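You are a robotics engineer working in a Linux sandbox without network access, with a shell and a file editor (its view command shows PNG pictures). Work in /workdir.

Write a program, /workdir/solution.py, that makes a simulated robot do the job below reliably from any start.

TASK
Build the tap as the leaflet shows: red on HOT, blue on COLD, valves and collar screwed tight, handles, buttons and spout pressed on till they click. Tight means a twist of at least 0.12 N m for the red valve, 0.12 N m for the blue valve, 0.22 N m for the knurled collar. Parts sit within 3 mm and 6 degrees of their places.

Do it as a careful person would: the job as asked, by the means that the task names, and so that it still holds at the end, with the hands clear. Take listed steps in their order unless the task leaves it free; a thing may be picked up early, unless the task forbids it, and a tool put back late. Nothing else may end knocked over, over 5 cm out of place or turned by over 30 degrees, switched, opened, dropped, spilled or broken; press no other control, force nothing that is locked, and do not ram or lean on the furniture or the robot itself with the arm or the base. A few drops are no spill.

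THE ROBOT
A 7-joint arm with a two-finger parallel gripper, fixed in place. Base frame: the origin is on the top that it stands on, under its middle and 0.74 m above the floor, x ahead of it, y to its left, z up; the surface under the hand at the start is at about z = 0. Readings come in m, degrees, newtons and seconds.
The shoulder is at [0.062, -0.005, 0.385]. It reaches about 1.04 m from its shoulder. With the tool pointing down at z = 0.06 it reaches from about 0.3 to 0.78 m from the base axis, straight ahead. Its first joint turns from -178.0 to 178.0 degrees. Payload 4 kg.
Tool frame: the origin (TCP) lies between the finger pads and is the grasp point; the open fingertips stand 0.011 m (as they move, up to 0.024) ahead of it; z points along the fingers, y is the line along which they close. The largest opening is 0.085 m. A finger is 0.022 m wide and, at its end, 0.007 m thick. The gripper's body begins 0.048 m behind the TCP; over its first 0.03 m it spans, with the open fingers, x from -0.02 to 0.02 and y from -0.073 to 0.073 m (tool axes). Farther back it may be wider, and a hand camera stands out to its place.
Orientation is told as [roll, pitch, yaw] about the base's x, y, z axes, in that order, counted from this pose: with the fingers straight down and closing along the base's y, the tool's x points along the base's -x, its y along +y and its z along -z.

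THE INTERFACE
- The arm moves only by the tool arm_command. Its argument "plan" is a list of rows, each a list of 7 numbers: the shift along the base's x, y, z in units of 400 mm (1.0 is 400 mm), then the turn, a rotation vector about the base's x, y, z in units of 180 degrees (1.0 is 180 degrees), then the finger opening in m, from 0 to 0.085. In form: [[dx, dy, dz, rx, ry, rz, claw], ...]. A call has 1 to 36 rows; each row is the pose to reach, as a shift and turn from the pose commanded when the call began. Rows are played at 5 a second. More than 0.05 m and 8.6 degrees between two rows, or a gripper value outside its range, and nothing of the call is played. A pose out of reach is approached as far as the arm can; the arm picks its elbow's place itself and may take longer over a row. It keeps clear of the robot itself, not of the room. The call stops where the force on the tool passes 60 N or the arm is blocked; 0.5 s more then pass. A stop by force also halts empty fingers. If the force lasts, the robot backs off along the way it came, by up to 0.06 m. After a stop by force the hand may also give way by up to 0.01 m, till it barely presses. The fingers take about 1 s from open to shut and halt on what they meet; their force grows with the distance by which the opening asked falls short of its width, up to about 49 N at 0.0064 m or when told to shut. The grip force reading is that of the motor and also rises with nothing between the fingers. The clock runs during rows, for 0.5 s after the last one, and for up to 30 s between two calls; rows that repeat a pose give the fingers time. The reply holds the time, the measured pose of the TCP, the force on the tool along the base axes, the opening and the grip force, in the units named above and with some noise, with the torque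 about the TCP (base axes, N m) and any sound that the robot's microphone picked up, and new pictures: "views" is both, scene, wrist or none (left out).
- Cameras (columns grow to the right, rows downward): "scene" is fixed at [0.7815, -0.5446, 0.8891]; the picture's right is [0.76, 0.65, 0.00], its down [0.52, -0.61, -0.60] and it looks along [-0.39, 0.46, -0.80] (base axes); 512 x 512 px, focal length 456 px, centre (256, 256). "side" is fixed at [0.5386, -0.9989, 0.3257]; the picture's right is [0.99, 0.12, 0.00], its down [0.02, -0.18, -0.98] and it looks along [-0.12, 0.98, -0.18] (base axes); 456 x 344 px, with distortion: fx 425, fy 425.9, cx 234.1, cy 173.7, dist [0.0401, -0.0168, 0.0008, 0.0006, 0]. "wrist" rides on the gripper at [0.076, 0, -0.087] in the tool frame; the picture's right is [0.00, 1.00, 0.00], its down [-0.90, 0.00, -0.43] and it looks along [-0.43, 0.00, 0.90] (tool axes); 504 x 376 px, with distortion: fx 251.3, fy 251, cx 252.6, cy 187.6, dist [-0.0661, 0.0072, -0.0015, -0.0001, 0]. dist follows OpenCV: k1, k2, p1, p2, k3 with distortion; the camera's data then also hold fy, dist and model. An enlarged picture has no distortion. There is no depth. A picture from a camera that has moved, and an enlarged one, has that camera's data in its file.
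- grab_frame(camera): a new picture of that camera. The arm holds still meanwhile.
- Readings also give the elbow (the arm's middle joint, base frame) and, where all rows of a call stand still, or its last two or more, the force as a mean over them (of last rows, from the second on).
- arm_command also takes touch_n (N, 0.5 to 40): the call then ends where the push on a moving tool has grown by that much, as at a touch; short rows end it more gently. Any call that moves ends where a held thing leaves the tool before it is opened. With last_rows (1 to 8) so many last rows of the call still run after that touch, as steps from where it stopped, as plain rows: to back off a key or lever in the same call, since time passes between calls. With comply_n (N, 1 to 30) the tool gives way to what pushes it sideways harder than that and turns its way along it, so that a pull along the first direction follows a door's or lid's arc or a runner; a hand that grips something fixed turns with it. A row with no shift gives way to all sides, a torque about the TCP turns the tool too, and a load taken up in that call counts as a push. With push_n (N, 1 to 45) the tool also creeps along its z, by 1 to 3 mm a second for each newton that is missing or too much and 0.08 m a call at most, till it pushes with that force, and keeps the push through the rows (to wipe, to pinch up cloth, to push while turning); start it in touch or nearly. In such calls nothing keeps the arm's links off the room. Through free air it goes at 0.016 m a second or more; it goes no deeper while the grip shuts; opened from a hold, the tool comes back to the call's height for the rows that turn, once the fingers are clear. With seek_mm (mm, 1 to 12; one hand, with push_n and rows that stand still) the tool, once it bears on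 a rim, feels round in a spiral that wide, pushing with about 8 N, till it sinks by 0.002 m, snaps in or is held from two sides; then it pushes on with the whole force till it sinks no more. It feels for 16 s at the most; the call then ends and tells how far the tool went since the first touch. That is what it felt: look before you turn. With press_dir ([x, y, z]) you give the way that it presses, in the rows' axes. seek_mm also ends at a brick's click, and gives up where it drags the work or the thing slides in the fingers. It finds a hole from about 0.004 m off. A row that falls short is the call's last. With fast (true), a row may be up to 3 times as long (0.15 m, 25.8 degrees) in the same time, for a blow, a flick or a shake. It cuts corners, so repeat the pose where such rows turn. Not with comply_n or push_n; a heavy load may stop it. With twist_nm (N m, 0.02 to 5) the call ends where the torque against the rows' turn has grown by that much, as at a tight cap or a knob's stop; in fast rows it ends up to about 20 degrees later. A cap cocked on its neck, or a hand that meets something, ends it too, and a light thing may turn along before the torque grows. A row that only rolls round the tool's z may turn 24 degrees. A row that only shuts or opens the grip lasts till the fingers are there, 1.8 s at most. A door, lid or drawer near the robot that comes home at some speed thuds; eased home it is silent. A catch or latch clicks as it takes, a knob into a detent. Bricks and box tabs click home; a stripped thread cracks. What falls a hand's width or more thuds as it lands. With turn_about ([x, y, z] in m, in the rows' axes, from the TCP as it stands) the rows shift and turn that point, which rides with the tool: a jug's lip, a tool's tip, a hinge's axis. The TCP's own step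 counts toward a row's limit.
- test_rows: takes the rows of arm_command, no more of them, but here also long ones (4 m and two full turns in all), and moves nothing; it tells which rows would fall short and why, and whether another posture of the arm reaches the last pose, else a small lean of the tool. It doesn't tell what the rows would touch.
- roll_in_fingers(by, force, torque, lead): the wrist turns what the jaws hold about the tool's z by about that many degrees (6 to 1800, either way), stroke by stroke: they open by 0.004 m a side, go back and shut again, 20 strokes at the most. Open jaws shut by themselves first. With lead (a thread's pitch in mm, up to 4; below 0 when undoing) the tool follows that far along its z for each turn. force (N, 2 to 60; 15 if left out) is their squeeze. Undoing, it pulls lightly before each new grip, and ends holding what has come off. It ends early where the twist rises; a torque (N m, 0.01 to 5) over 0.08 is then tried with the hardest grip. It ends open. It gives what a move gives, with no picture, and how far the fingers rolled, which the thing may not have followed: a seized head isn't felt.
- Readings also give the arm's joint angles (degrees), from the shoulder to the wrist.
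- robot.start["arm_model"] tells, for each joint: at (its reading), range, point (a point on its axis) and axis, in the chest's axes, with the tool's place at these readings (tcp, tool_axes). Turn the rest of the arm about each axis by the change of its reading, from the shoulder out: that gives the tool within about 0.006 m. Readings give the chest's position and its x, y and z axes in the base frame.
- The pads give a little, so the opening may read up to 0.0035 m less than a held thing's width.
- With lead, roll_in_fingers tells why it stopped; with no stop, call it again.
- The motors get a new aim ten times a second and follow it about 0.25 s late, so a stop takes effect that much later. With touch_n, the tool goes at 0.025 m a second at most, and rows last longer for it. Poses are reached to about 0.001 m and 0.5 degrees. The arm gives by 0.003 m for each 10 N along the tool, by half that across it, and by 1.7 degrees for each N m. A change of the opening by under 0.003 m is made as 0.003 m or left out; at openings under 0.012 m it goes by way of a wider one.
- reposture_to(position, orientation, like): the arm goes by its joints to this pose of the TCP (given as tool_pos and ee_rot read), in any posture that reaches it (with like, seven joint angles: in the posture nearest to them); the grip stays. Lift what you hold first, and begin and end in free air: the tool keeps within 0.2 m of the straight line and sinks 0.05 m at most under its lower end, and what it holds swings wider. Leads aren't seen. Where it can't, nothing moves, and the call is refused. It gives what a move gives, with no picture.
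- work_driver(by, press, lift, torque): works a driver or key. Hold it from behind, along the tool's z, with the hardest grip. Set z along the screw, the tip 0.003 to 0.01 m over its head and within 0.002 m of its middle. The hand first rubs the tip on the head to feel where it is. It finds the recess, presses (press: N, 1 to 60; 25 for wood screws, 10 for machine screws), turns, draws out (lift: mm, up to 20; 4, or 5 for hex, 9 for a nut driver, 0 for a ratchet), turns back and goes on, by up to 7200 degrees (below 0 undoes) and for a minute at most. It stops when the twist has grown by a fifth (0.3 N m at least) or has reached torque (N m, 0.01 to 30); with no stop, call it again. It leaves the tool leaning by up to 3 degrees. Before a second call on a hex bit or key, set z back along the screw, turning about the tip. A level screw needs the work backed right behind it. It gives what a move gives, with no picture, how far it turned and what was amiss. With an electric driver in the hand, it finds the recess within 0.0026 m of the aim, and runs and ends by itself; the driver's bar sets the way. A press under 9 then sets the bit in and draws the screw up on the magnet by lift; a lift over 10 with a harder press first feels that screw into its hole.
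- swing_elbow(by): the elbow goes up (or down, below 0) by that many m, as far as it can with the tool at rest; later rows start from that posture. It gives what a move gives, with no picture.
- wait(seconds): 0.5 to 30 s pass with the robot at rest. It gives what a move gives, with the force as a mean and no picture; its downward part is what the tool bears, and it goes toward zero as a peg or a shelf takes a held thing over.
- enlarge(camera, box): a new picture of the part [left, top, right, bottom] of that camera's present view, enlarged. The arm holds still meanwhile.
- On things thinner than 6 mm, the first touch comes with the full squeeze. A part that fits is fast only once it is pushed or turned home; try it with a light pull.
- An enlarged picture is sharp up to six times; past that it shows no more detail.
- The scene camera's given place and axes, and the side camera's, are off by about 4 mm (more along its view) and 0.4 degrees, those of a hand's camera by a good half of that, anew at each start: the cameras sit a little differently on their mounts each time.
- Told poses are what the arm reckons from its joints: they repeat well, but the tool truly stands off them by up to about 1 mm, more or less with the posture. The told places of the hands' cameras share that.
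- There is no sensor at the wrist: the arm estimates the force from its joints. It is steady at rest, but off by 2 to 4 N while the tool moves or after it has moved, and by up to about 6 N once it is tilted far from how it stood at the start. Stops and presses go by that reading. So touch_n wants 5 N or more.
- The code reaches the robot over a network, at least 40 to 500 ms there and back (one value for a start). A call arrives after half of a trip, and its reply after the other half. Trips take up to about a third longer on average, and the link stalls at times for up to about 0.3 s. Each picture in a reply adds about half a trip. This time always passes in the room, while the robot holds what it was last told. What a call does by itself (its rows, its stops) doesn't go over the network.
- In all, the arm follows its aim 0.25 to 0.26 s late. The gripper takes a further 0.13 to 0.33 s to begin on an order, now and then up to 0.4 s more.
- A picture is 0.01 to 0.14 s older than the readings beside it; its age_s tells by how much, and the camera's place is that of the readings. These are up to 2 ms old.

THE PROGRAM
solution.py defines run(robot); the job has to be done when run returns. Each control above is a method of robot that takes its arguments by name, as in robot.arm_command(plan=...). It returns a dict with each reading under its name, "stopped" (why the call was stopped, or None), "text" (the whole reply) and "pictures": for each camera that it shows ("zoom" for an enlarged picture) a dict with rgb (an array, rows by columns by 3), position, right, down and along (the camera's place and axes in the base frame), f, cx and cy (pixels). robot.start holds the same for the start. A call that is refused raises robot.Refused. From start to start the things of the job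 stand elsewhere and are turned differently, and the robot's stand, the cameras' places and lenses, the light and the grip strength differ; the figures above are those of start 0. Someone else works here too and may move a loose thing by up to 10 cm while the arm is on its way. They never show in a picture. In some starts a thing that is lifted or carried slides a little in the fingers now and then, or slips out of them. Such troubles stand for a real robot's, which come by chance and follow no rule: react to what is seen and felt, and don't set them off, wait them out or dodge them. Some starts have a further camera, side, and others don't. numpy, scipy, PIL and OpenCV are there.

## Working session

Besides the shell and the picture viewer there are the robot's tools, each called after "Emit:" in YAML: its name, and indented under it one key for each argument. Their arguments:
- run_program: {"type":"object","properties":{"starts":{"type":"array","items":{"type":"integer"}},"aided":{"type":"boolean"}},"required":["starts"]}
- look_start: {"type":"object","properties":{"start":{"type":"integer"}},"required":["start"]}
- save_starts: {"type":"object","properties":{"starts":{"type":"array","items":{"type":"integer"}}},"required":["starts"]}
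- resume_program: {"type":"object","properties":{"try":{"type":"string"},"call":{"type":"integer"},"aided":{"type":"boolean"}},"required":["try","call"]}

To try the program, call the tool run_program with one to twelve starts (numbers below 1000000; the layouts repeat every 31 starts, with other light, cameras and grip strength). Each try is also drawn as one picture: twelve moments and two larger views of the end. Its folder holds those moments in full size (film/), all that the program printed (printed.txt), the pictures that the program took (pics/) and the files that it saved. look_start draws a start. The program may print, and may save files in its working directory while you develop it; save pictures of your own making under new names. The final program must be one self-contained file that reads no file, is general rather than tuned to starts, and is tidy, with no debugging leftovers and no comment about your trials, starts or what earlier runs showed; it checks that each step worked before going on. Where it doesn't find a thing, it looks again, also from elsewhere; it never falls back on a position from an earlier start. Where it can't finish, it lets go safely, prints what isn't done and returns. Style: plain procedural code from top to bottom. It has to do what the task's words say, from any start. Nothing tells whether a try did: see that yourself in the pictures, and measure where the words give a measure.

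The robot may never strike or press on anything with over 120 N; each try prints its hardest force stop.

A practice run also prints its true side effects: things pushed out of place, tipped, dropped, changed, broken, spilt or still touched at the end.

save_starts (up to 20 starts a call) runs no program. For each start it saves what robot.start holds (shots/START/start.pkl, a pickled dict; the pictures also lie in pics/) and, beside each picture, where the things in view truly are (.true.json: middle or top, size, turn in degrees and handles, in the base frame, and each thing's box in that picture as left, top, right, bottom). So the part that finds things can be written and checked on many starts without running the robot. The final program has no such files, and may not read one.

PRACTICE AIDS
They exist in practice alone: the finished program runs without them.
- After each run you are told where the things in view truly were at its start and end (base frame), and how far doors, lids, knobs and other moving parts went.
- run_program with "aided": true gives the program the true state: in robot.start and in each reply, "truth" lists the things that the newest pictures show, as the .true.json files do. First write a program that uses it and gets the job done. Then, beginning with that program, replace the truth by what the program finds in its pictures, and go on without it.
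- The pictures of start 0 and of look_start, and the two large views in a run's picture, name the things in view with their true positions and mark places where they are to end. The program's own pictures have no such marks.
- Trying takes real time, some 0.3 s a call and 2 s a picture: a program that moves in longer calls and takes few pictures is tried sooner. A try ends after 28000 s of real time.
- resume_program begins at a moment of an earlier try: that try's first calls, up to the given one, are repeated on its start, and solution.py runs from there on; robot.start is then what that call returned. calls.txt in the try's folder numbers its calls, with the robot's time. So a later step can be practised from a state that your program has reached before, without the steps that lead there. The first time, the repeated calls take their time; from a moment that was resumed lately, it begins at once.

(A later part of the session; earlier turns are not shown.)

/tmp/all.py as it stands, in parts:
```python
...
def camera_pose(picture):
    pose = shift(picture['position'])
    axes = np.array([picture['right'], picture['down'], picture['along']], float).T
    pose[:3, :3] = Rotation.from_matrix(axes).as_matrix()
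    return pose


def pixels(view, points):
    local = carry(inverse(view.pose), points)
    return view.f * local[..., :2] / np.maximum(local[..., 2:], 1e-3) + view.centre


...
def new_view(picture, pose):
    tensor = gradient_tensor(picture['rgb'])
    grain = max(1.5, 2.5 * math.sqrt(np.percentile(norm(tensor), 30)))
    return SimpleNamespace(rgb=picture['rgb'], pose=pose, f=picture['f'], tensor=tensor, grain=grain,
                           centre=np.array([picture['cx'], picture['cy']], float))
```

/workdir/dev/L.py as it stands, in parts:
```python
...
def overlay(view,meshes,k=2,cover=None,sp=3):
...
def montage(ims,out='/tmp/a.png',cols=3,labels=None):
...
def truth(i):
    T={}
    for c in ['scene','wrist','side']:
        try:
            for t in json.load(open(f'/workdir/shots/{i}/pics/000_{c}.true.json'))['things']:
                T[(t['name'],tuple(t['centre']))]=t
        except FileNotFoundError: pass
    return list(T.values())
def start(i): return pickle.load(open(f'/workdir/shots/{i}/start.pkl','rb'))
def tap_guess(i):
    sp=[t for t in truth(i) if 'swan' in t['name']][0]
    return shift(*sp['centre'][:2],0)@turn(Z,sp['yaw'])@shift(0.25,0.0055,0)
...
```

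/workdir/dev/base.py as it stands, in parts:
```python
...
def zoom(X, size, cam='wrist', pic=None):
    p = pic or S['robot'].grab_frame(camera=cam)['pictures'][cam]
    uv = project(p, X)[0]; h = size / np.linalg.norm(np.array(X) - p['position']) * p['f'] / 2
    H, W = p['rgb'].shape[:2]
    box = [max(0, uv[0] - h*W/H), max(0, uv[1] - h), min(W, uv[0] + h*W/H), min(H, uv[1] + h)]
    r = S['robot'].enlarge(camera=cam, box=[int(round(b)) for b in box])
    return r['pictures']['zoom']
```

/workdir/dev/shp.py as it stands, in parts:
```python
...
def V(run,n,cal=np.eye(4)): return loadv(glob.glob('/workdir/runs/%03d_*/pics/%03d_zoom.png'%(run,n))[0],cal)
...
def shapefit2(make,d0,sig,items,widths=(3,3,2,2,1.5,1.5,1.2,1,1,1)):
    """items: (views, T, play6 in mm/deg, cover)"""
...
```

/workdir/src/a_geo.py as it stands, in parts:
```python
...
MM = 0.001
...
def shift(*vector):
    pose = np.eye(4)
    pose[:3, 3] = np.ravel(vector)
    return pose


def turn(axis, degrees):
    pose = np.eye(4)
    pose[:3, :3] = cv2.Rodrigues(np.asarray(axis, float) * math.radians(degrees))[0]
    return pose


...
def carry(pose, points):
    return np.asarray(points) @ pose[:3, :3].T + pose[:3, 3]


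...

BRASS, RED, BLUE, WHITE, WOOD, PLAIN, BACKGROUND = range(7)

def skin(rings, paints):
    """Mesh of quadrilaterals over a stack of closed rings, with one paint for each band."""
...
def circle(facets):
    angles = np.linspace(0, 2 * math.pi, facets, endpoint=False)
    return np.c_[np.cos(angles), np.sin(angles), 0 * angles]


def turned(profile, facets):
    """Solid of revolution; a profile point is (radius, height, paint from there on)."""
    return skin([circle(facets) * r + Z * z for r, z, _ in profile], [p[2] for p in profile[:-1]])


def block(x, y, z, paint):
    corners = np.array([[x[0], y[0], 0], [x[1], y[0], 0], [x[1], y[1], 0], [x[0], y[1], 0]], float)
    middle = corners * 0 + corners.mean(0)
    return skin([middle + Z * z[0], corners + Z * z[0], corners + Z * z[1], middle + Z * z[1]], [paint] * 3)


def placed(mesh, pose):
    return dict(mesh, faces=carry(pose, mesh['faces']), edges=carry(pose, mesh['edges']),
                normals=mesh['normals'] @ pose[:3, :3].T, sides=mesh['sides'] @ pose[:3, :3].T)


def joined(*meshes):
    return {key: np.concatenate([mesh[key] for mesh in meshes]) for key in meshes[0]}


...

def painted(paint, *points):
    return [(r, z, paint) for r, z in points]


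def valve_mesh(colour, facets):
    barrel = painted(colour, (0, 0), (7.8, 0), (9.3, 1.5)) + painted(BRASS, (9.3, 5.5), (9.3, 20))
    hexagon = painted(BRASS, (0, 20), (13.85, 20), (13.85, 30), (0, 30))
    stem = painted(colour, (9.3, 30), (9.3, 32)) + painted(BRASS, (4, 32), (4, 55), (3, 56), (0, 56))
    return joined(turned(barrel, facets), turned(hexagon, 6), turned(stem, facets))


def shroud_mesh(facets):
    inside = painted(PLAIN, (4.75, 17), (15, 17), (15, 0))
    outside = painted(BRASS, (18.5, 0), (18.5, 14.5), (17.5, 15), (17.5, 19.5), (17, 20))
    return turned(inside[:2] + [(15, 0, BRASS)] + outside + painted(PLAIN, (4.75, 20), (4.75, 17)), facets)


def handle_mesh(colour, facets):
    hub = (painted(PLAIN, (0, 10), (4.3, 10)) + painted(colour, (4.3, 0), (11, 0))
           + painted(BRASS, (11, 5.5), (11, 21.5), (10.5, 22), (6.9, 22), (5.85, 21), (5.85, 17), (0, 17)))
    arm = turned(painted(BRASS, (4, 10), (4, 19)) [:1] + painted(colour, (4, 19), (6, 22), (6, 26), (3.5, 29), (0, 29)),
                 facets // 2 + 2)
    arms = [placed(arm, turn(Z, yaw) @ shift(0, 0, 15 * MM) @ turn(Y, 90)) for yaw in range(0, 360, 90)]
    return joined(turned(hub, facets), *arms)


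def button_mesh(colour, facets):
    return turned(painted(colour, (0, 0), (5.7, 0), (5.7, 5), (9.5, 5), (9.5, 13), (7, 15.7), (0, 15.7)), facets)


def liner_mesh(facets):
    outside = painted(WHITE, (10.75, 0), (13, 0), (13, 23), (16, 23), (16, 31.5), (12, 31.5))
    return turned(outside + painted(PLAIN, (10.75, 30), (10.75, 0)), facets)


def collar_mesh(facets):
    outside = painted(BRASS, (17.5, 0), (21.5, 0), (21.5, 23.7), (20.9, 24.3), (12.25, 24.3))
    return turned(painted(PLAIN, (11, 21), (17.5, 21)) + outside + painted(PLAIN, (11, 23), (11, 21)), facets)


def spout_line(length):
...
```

View /tmp/a.png

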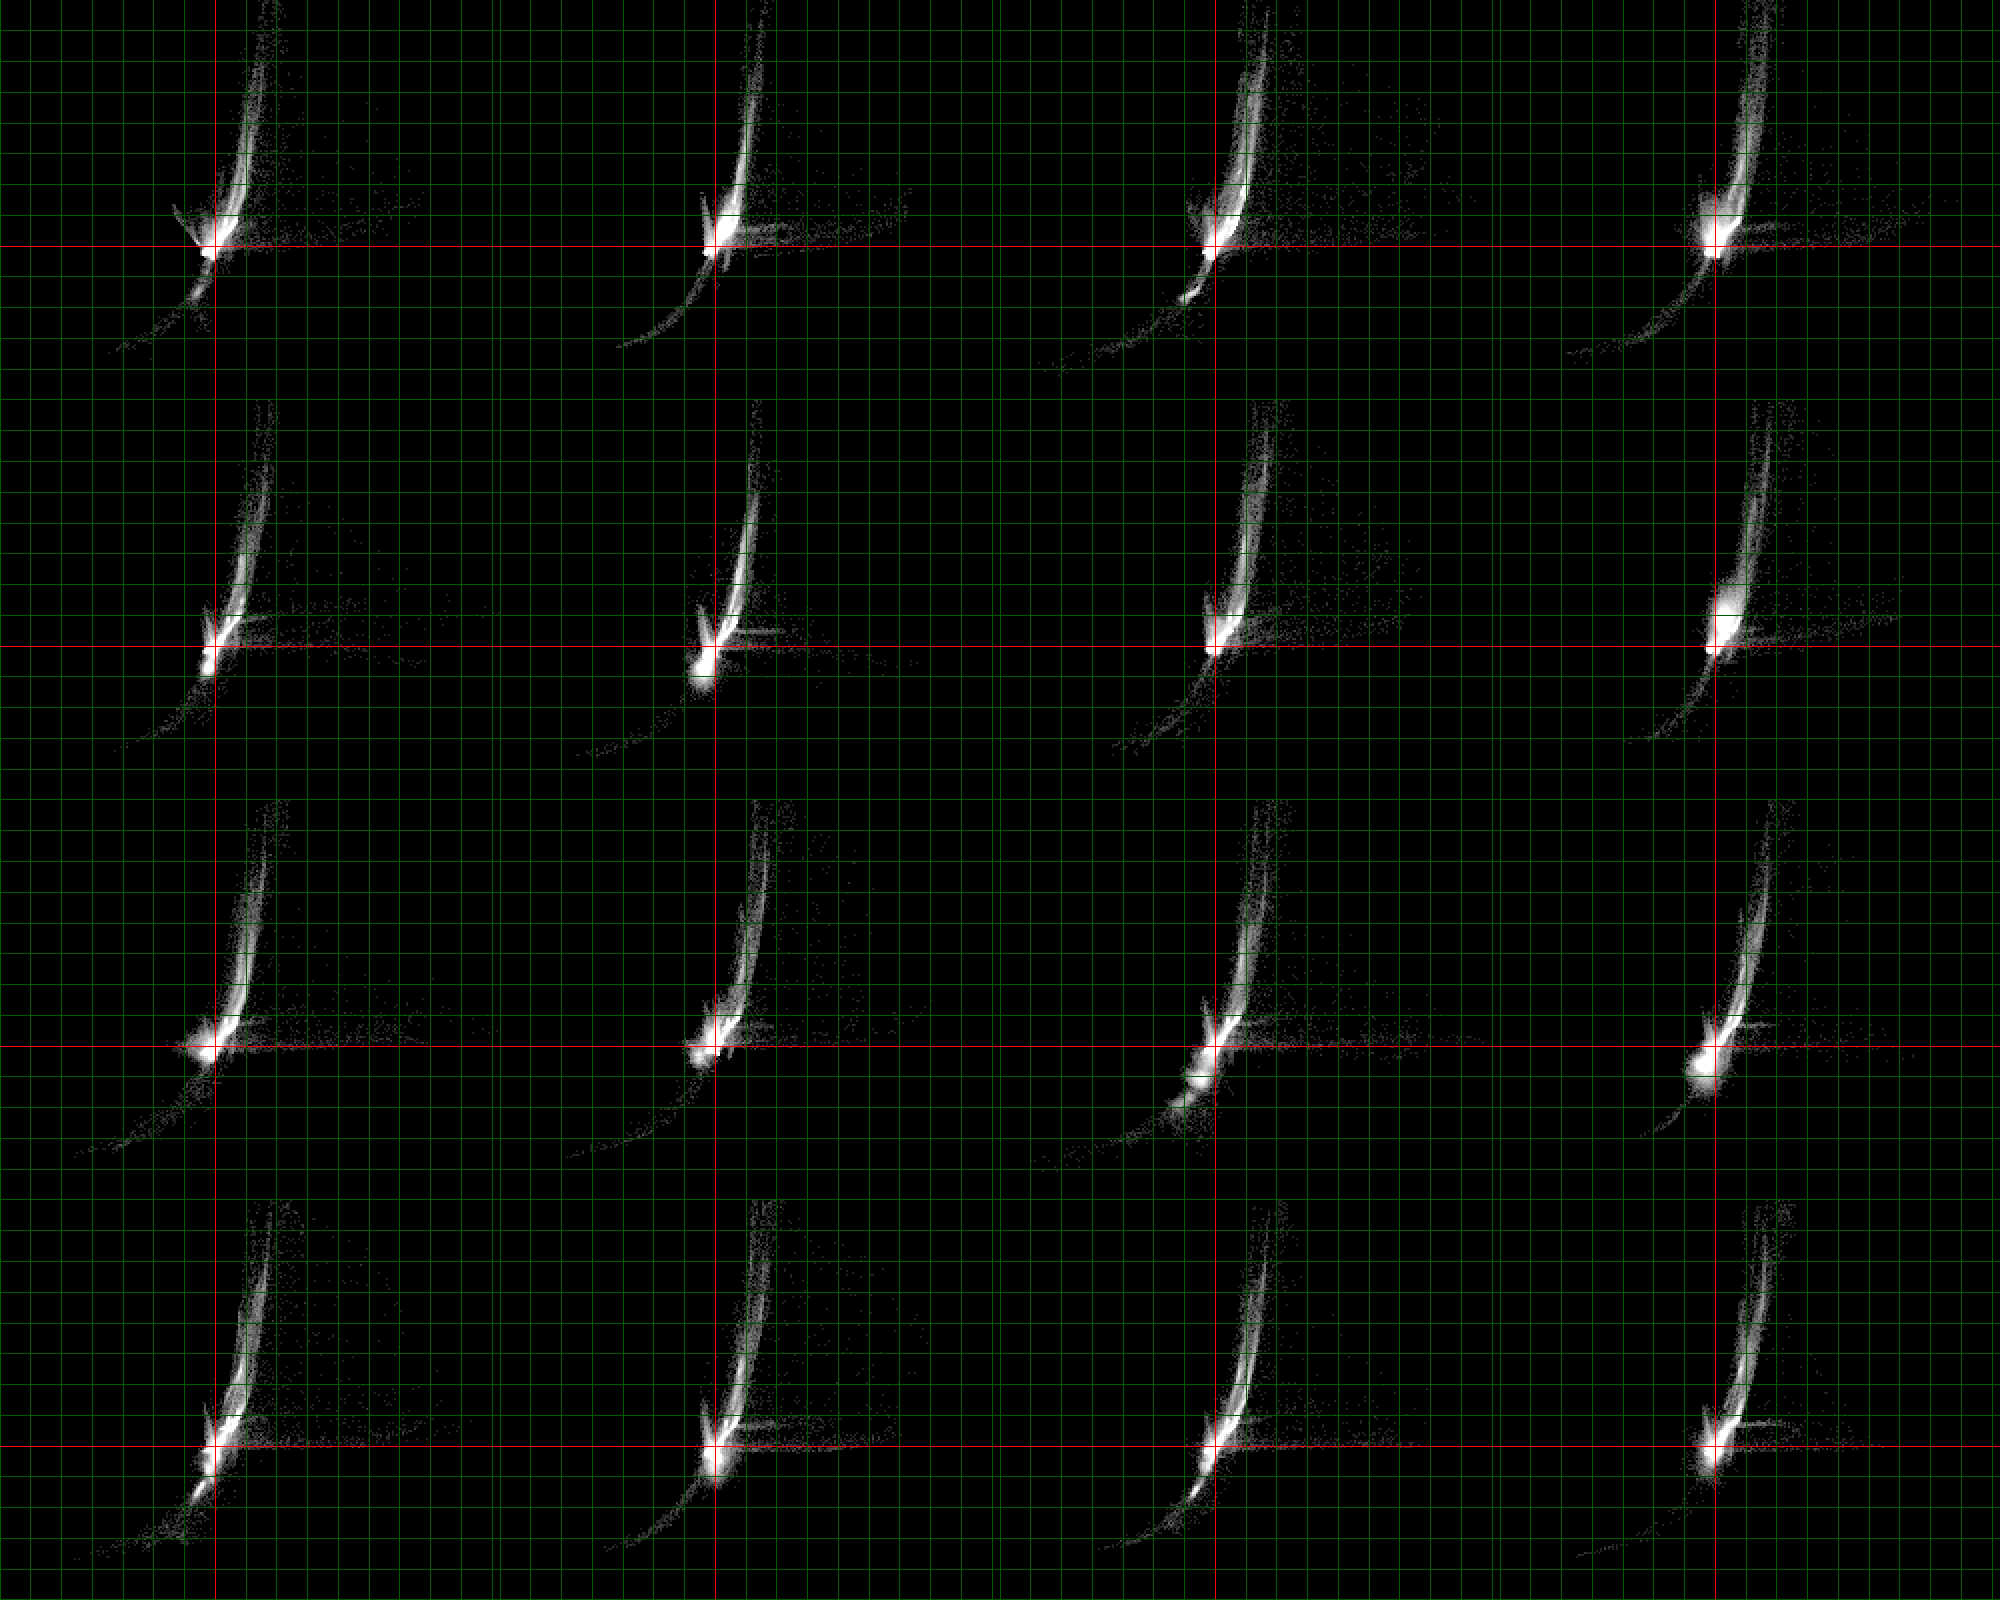

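View /tmp/b.png

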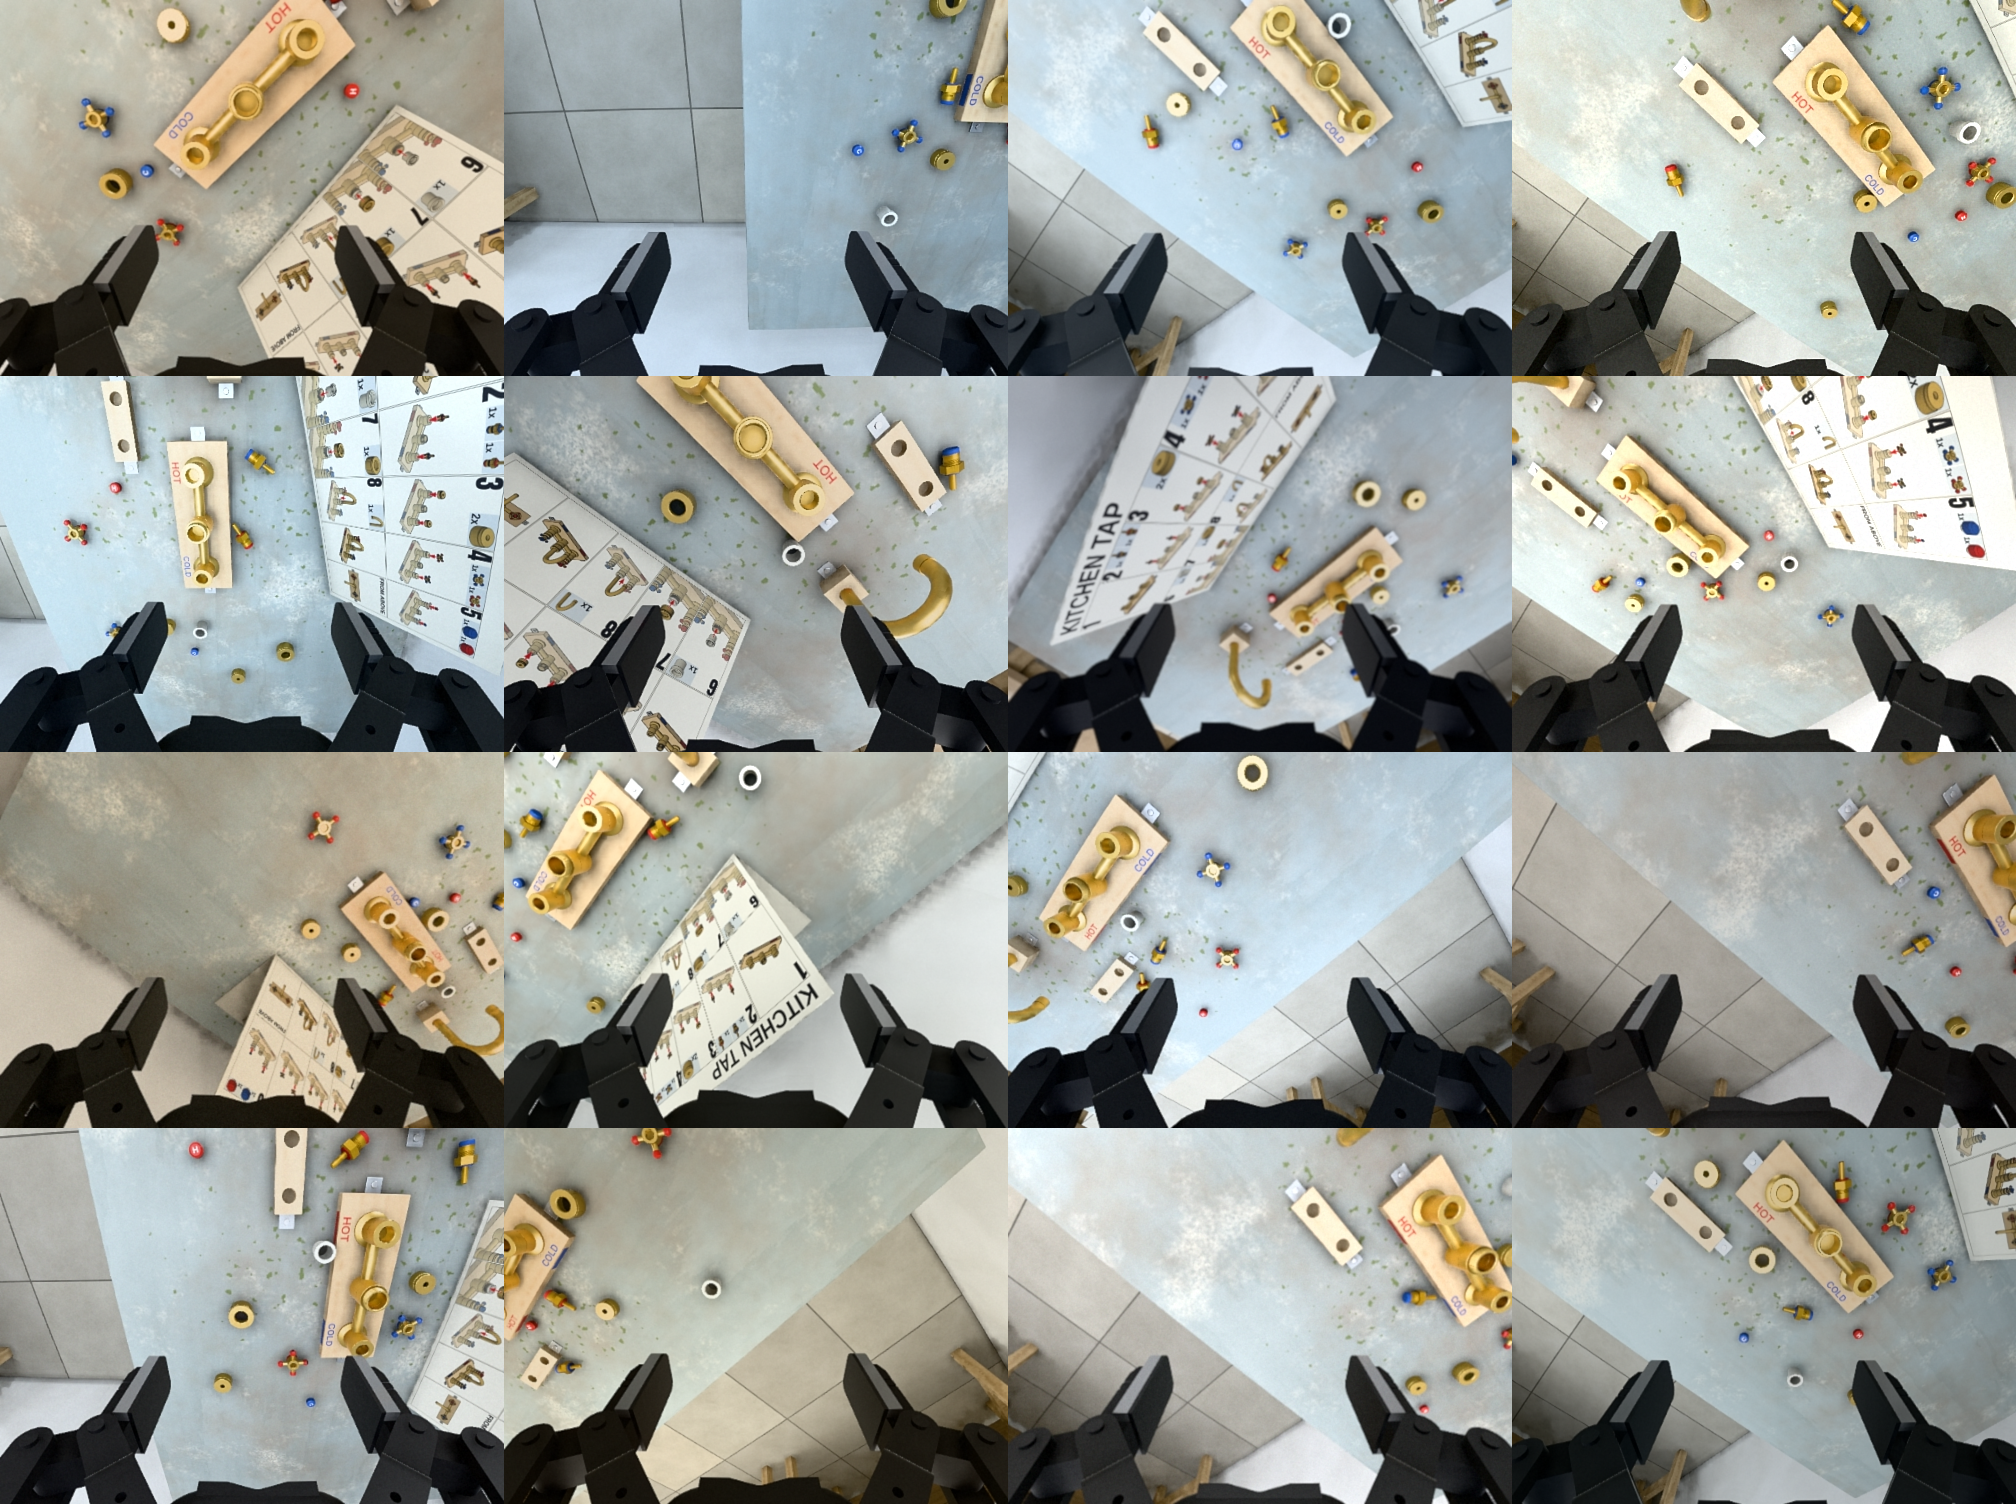

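```bash
cd /workdir; python - <<'E'
s=open('src/a_geo.py').read()
i=s.index('def painted(')
s=s[:i]+'''def painted(paint, *points):
    return [(r, z, paint) for r, z in points]


def valve_mesh(colour, facets):
    barrel = painted(colour, (0, 0), (8, 0), (9.4, 1.5)) + painted(BRASS, (9.4, 6), (9.4, 20))
    hexagon = painted(BRASS, (0, 20), (13.85, 20), (13.85, 30), (0, 30))
    stem = painted(colour, (9.4, 30), (9.4, 32.5)) + painted(BRASS, (3.9, 32.5), (3.9, 54.9), (2.6, 56), (0, 56))
    return joined(turned(barrel, facets), turned(hexagon, 6), turned(stem, facets))


def shroud_mesh(_, facets):
    outside = painted(BRASS, (4.9, 16), (15, 16), (15, 0), (18.5, 0), (18.5, 13.8), (17.5, 14.5), (17.5, 19.2),
                      (17.1, 20))
    return turned(outside + painted(PLAIN, (4.9, 20), (4.9, 16)), facets)


def handle_mesh(colour, facets):
    hub = (painted(PLAIN, (0, 12), (4.3, 12)) + painted(colour, (4.3, 0), (11, 0))
           + painted(BRASS, (11, 5.6), (11, 21.1), (10.55, 22), (6.9, 22), (6.3, 20.5), (6.3, 15), (0, 15)))
    arm = painted(BRASS, (4.15, 10.3)) + painted(colour, (4.15, 19.1), (5.85, 22.25), (5.85, 26), (2.85, 29), (0, 29))
    arms = [placed(turned(arm, facets // 2), turn(Z, yaw) @ shift(0, 0, 14 * MM) @ turn(Y, 90))
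            for yaw in range(0, 360, 90)]
    return joined(turned(hub, facets), *arms)


def button_mesh(colour, facets):
    peg = painted(PLAIN, (0, 0), (4.8, 0), (5.7, 1))
    return turned(peg + painted(colour, (5.7, 5.4), (9.46, 5.4), (9.46, 13.4), (7, 16), (0, 16)), facets)


def liner_mesh(_, facets):
    outside = painted(WHITE, (10.8, 0), (12.9, 0), (12.9, 22.6), (16, 22.6), (16, 31.2), (12.1, 31.2))
    return turned(outside + painted(PLAIN, (10.8, 30.15), (10.8, 0)), facets)


def collar_mesh(_, facets):
    outside = painted(BRASS, (11, 21), (17.5, 21), (17.5, 0), (21.4, 0), (21.4, 23.6), (20.8, 24.2), (12.2, 24.2))
    return turned(outside + painted(PLAIN, (11, 22.9), (11, 21)), facets)


def spout_line(length):
    """Pose on the spout's centre line, so many mm from its foot; the nozzle is towards -y."""
    bent = np.clip(length - 95.5, 0, 50 * math.pi)
    return (shift(0, -50 * MM, min(length, 95.5) * MM) @ turn(X, math.degrees(bent / 50))
            @ shift(0, 50 * MM, max(length - 95.5 - bent, 0) * MM))


def spout_mesh(_, facets):
    leg = [(10.4, s) for s in range(2, 90, 12)]
    bend = [(10.4, s) for s in np.linspace(95.5, 95.5 + 50 * math.pi, facets)]
    profile = [(0, 0), (9, 0)] + leg + bend + [(10.4, 260.5), (12, 260.5), (12, 273.5), (0, 273.5)]
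    rings = [carry(spout_line(s), circle(facets) * r * MM) / MM for r, s in profile]
    return skin(rings, [BRASS] * (len(rings) - 1))


def column_mesh(x, facets):
    side = [(26, 20), (26, 24), (18.45, 29), (18.45, 68.8), (18, 70), (11.25, 70), (10.05, 68.7), (10.05, 50)]
    middle = [(20, 20), (20, 69.3), (19.4, 70), (17.1, 70), (17.1, 80.8), (16.3, 82), (14.2, 82), (13, 81), (13, 50)]
    return placed(turned(painted(BRASS, (0, 20), *(side if x else middle), (0, 50)), facets), shift(x * MM, 0, 0))


def body_mesh(facets):
    pipes = [placed(turned(painted(BRASS, (9, 18), (9, 73)), facets), shift(0, 0, 35 * MM) @ turn(Y, side))
             for side in (-90, 90)]
    return joined(*pipes, *[column_mesh(x, facets) for x in (-90, 0, 90)])


def labels_mesh():
    labels = [(block(x, (-45, -31), (20, 20.2), colour), block(x, (-50.2, -50), (5, 15), colour))
              for x, colour in (((-112, -68), RED), ((68, 112), BLUE))]
    return joined(*itertools.chain(*labels))


def wood_mesh(length, width, height):
    """A wooden block with the two tabs that bolt it to the table."""
    tabs = [block(sorted([side * length / 2, side * (length / 2 + 21)]), (-11, 11), (0, 4), PLAIN) for side in (-1, 1)]
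    return joined(block((-length / 2, length / 2), (-width / 2, width / 2), (0, height), WOOD), *tabs)


def leaflet_mesh():
    """A leaning sheet, ruled into panels, on a flat foot."""
    panels = [block((x, x + 82), (-0.5, 0), z, PAPER) for x in range(-205, 205, 82) for z in ((5, 129), (129, 253))]
    sheet = joined(block((-210, 210), (0, 2), (0, 295), PAPER), *panels)
    return joined(placed(sheet, shift(0, -96 * MM, 0) @ turn(X, -26)), block((-210, 210), (-90, 96), (0, 2), PLAIN))
'''
s=s.replace("BRASS, RED, BLUE, WHITE, WOOD, PLAIN, BACKGROUND = range(7)","BRASS, RED, BLUE, WHITE, WOOD, PAPER, BACKGROUND, PLAIN = range(8)")
open('src/a_geo.py','w').write(s)
E
cd dev; cat > f6.py <<'E'
from shp import *
ims=[]
O=shift(0.0014,0.0013,-0.0008)
TAP=O@tap_guess(0)@shift(0.0004,-0.0023,0)
def rect(v,T,xs,ys,k=3000):
    X_,Y_=np.meshgrid(np.arange(*xs,1/k),np.arange(*ys,1/k)[::-1])
    uv=pixels(v,carry(T,np.dstack([X_,Y_,0*X_])))
    return cv2.remap(v.rgb,(uv-.5).astype(np.float32),None,cv2.INTER_LINEAR)
fs=sorted(glob.glob('/workdir/runs/014_*/pics/*zoom.png'))
for f in fs: ims.append(np.array(Image.open(f).convert('RGB')))
for i in (2,4,9,3):
    p=start(i)['pictures']['scene']; v=new_view(p,camera_pose(p))
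    l=[t for t in truth(i) if t['name']=='leaflet']
    if l:
        T=shift(*l[0]['centre'][:2],0)@turn(Z,l[0]['yaw'])
        ims.append(rect(v,T@shift(0,-.096,0)@turn(X,64),(-.25,.25),(-.02,.33),1000))
v=V(5,61,CAL0); ims.append(overlay(v,[placed(joined(body_mesh(32),labels_mesh(),wood_mesh(280,100,20)),TAP)],1))
v=V(5,59,CAL0); ims.append(overlay(v,[placed(joined(body_mesh(32),labels_mesh(),wood_mesh(280,100,20)),TAP)],1))
v=V(4,42,CAL0); ims.append(overlay(v,[placed(joined(body_mesh(32),labels_mesh(),wood_mesh(280,100,20)),TAP),placed(wood_mesh(120,40,16),TAP@shift(-.17,-.125,0))],1))
montage(ims,cols=4)
E
python f6.py
```

```text
(no output)
```

View /tmp/a.png

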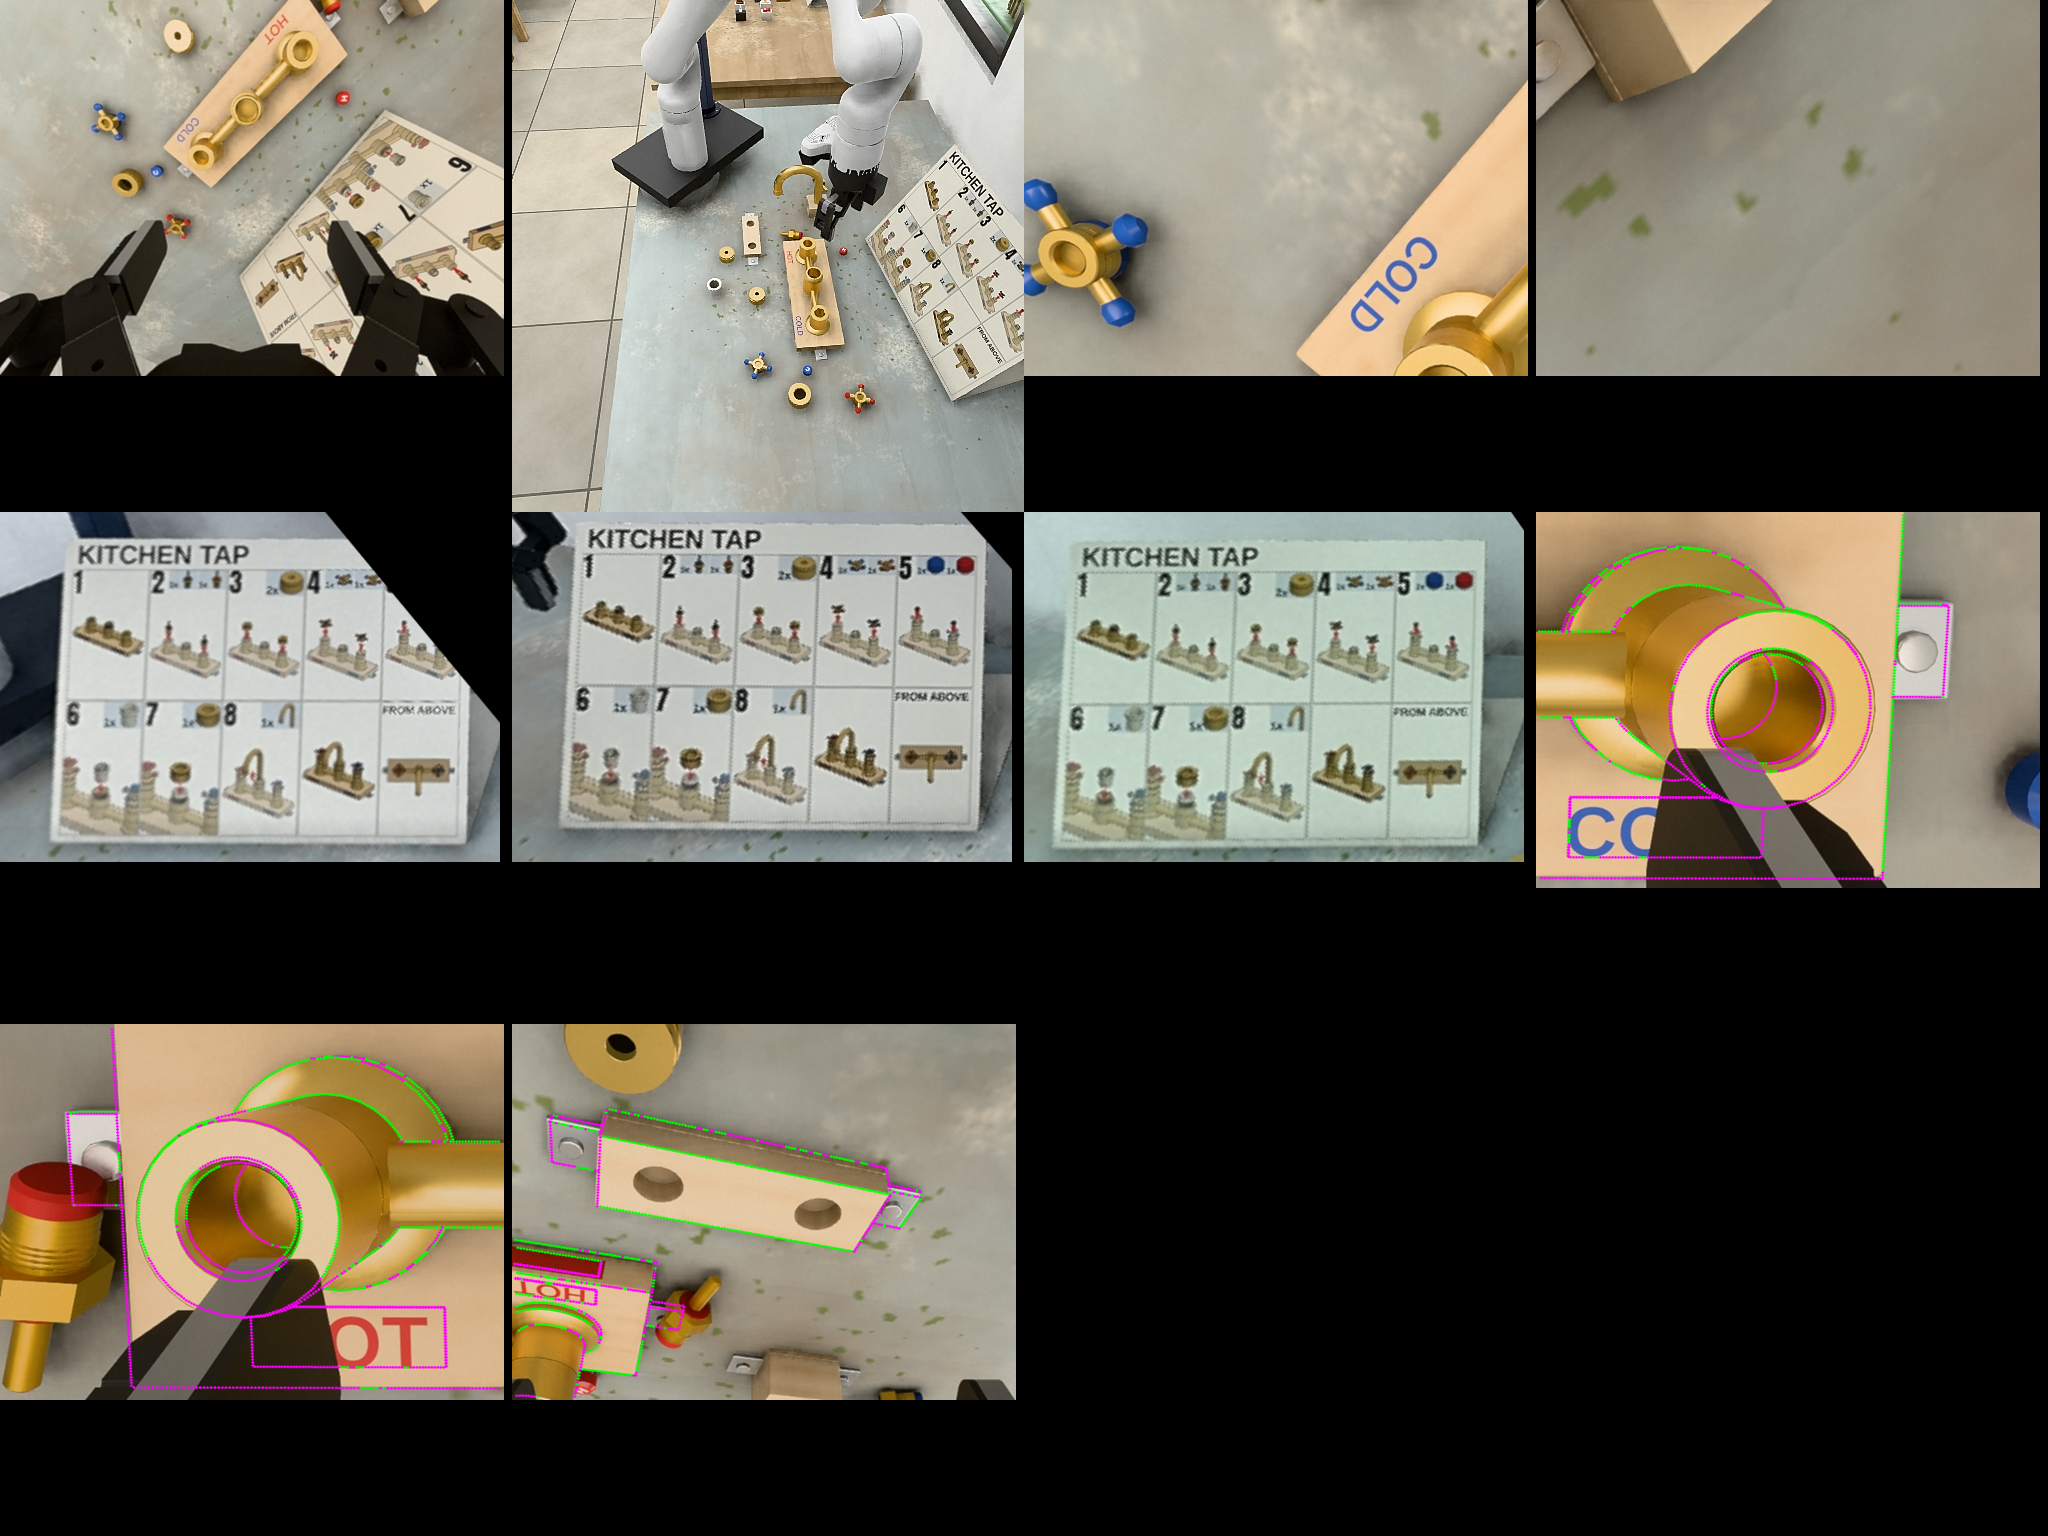

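```bash
cd /workdir/dev; cat > f5.py <<'E'
from shp import *
ims=[]
def mk(d):
    y0,lean,Ls,w,z0,z1,z2,y2=d
    panels = [block((k*w-w/2, k*w+w/2), (-0.5, 0), z, PAPER) for k in range(-2,3) for z in ((z0,z1), (z1,z2))]
    sheet = joined(block((-210, 210), (0, 2), (0, Ls), PAPER), *panels)
    return joined(placed(sheet, shift(0, y0 * MM, 0) @ turn(X, -lean)), block((-210, 210), (-90, y2), (0, 2), PLAIN))
it=[]
for i in (0,2,4,5,6,7,9):
    p=start(i)['pictures']['scene']; v=new_view(p,camera_pose(p))
    l=[t for t in truth(i) if t['name']=='leaflet'][0]
    it.append(([v],shift(*l['centre'][:2],0)@turn(Z,l['yaw']),[5,5,4,.4,.4,.6],None))
v=V(14,1,CAL0); l=[t for t in truth(0) if t['name']=='leaflet'][0]
it.append(([v,V(4,69,CAL0),V(4,68,CAL0)],shift(*l['centre'][:2],0)@turn(Z,l['yaw']),[2,2,1,.1,.1,.6],None))
d,it=shapefit2(mk,[-96,30,306,81,7,140,273,96],[2,3,5,1,3,3,3,3],it,widths=(5,4,3,3,2,2,1.5,1.5,1.2,1,1))
for vs,T,*_ in it: ims+=[overlay(v,[placed(mk(d),T)],1) for v in vs]
montage(ims,cols=4)
E
python f5.py
```

```text
[0.72, 0.71, 0.74, 0.54, 0.65, 0.67, 0.69, 0.53, 0.76, 0.76]
[-96.  30. 306.  81.   7. 140. 273.  96.]
[-95.54  29.73 303.11  80.9    2.51 142.56 272.91  95.91]
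```

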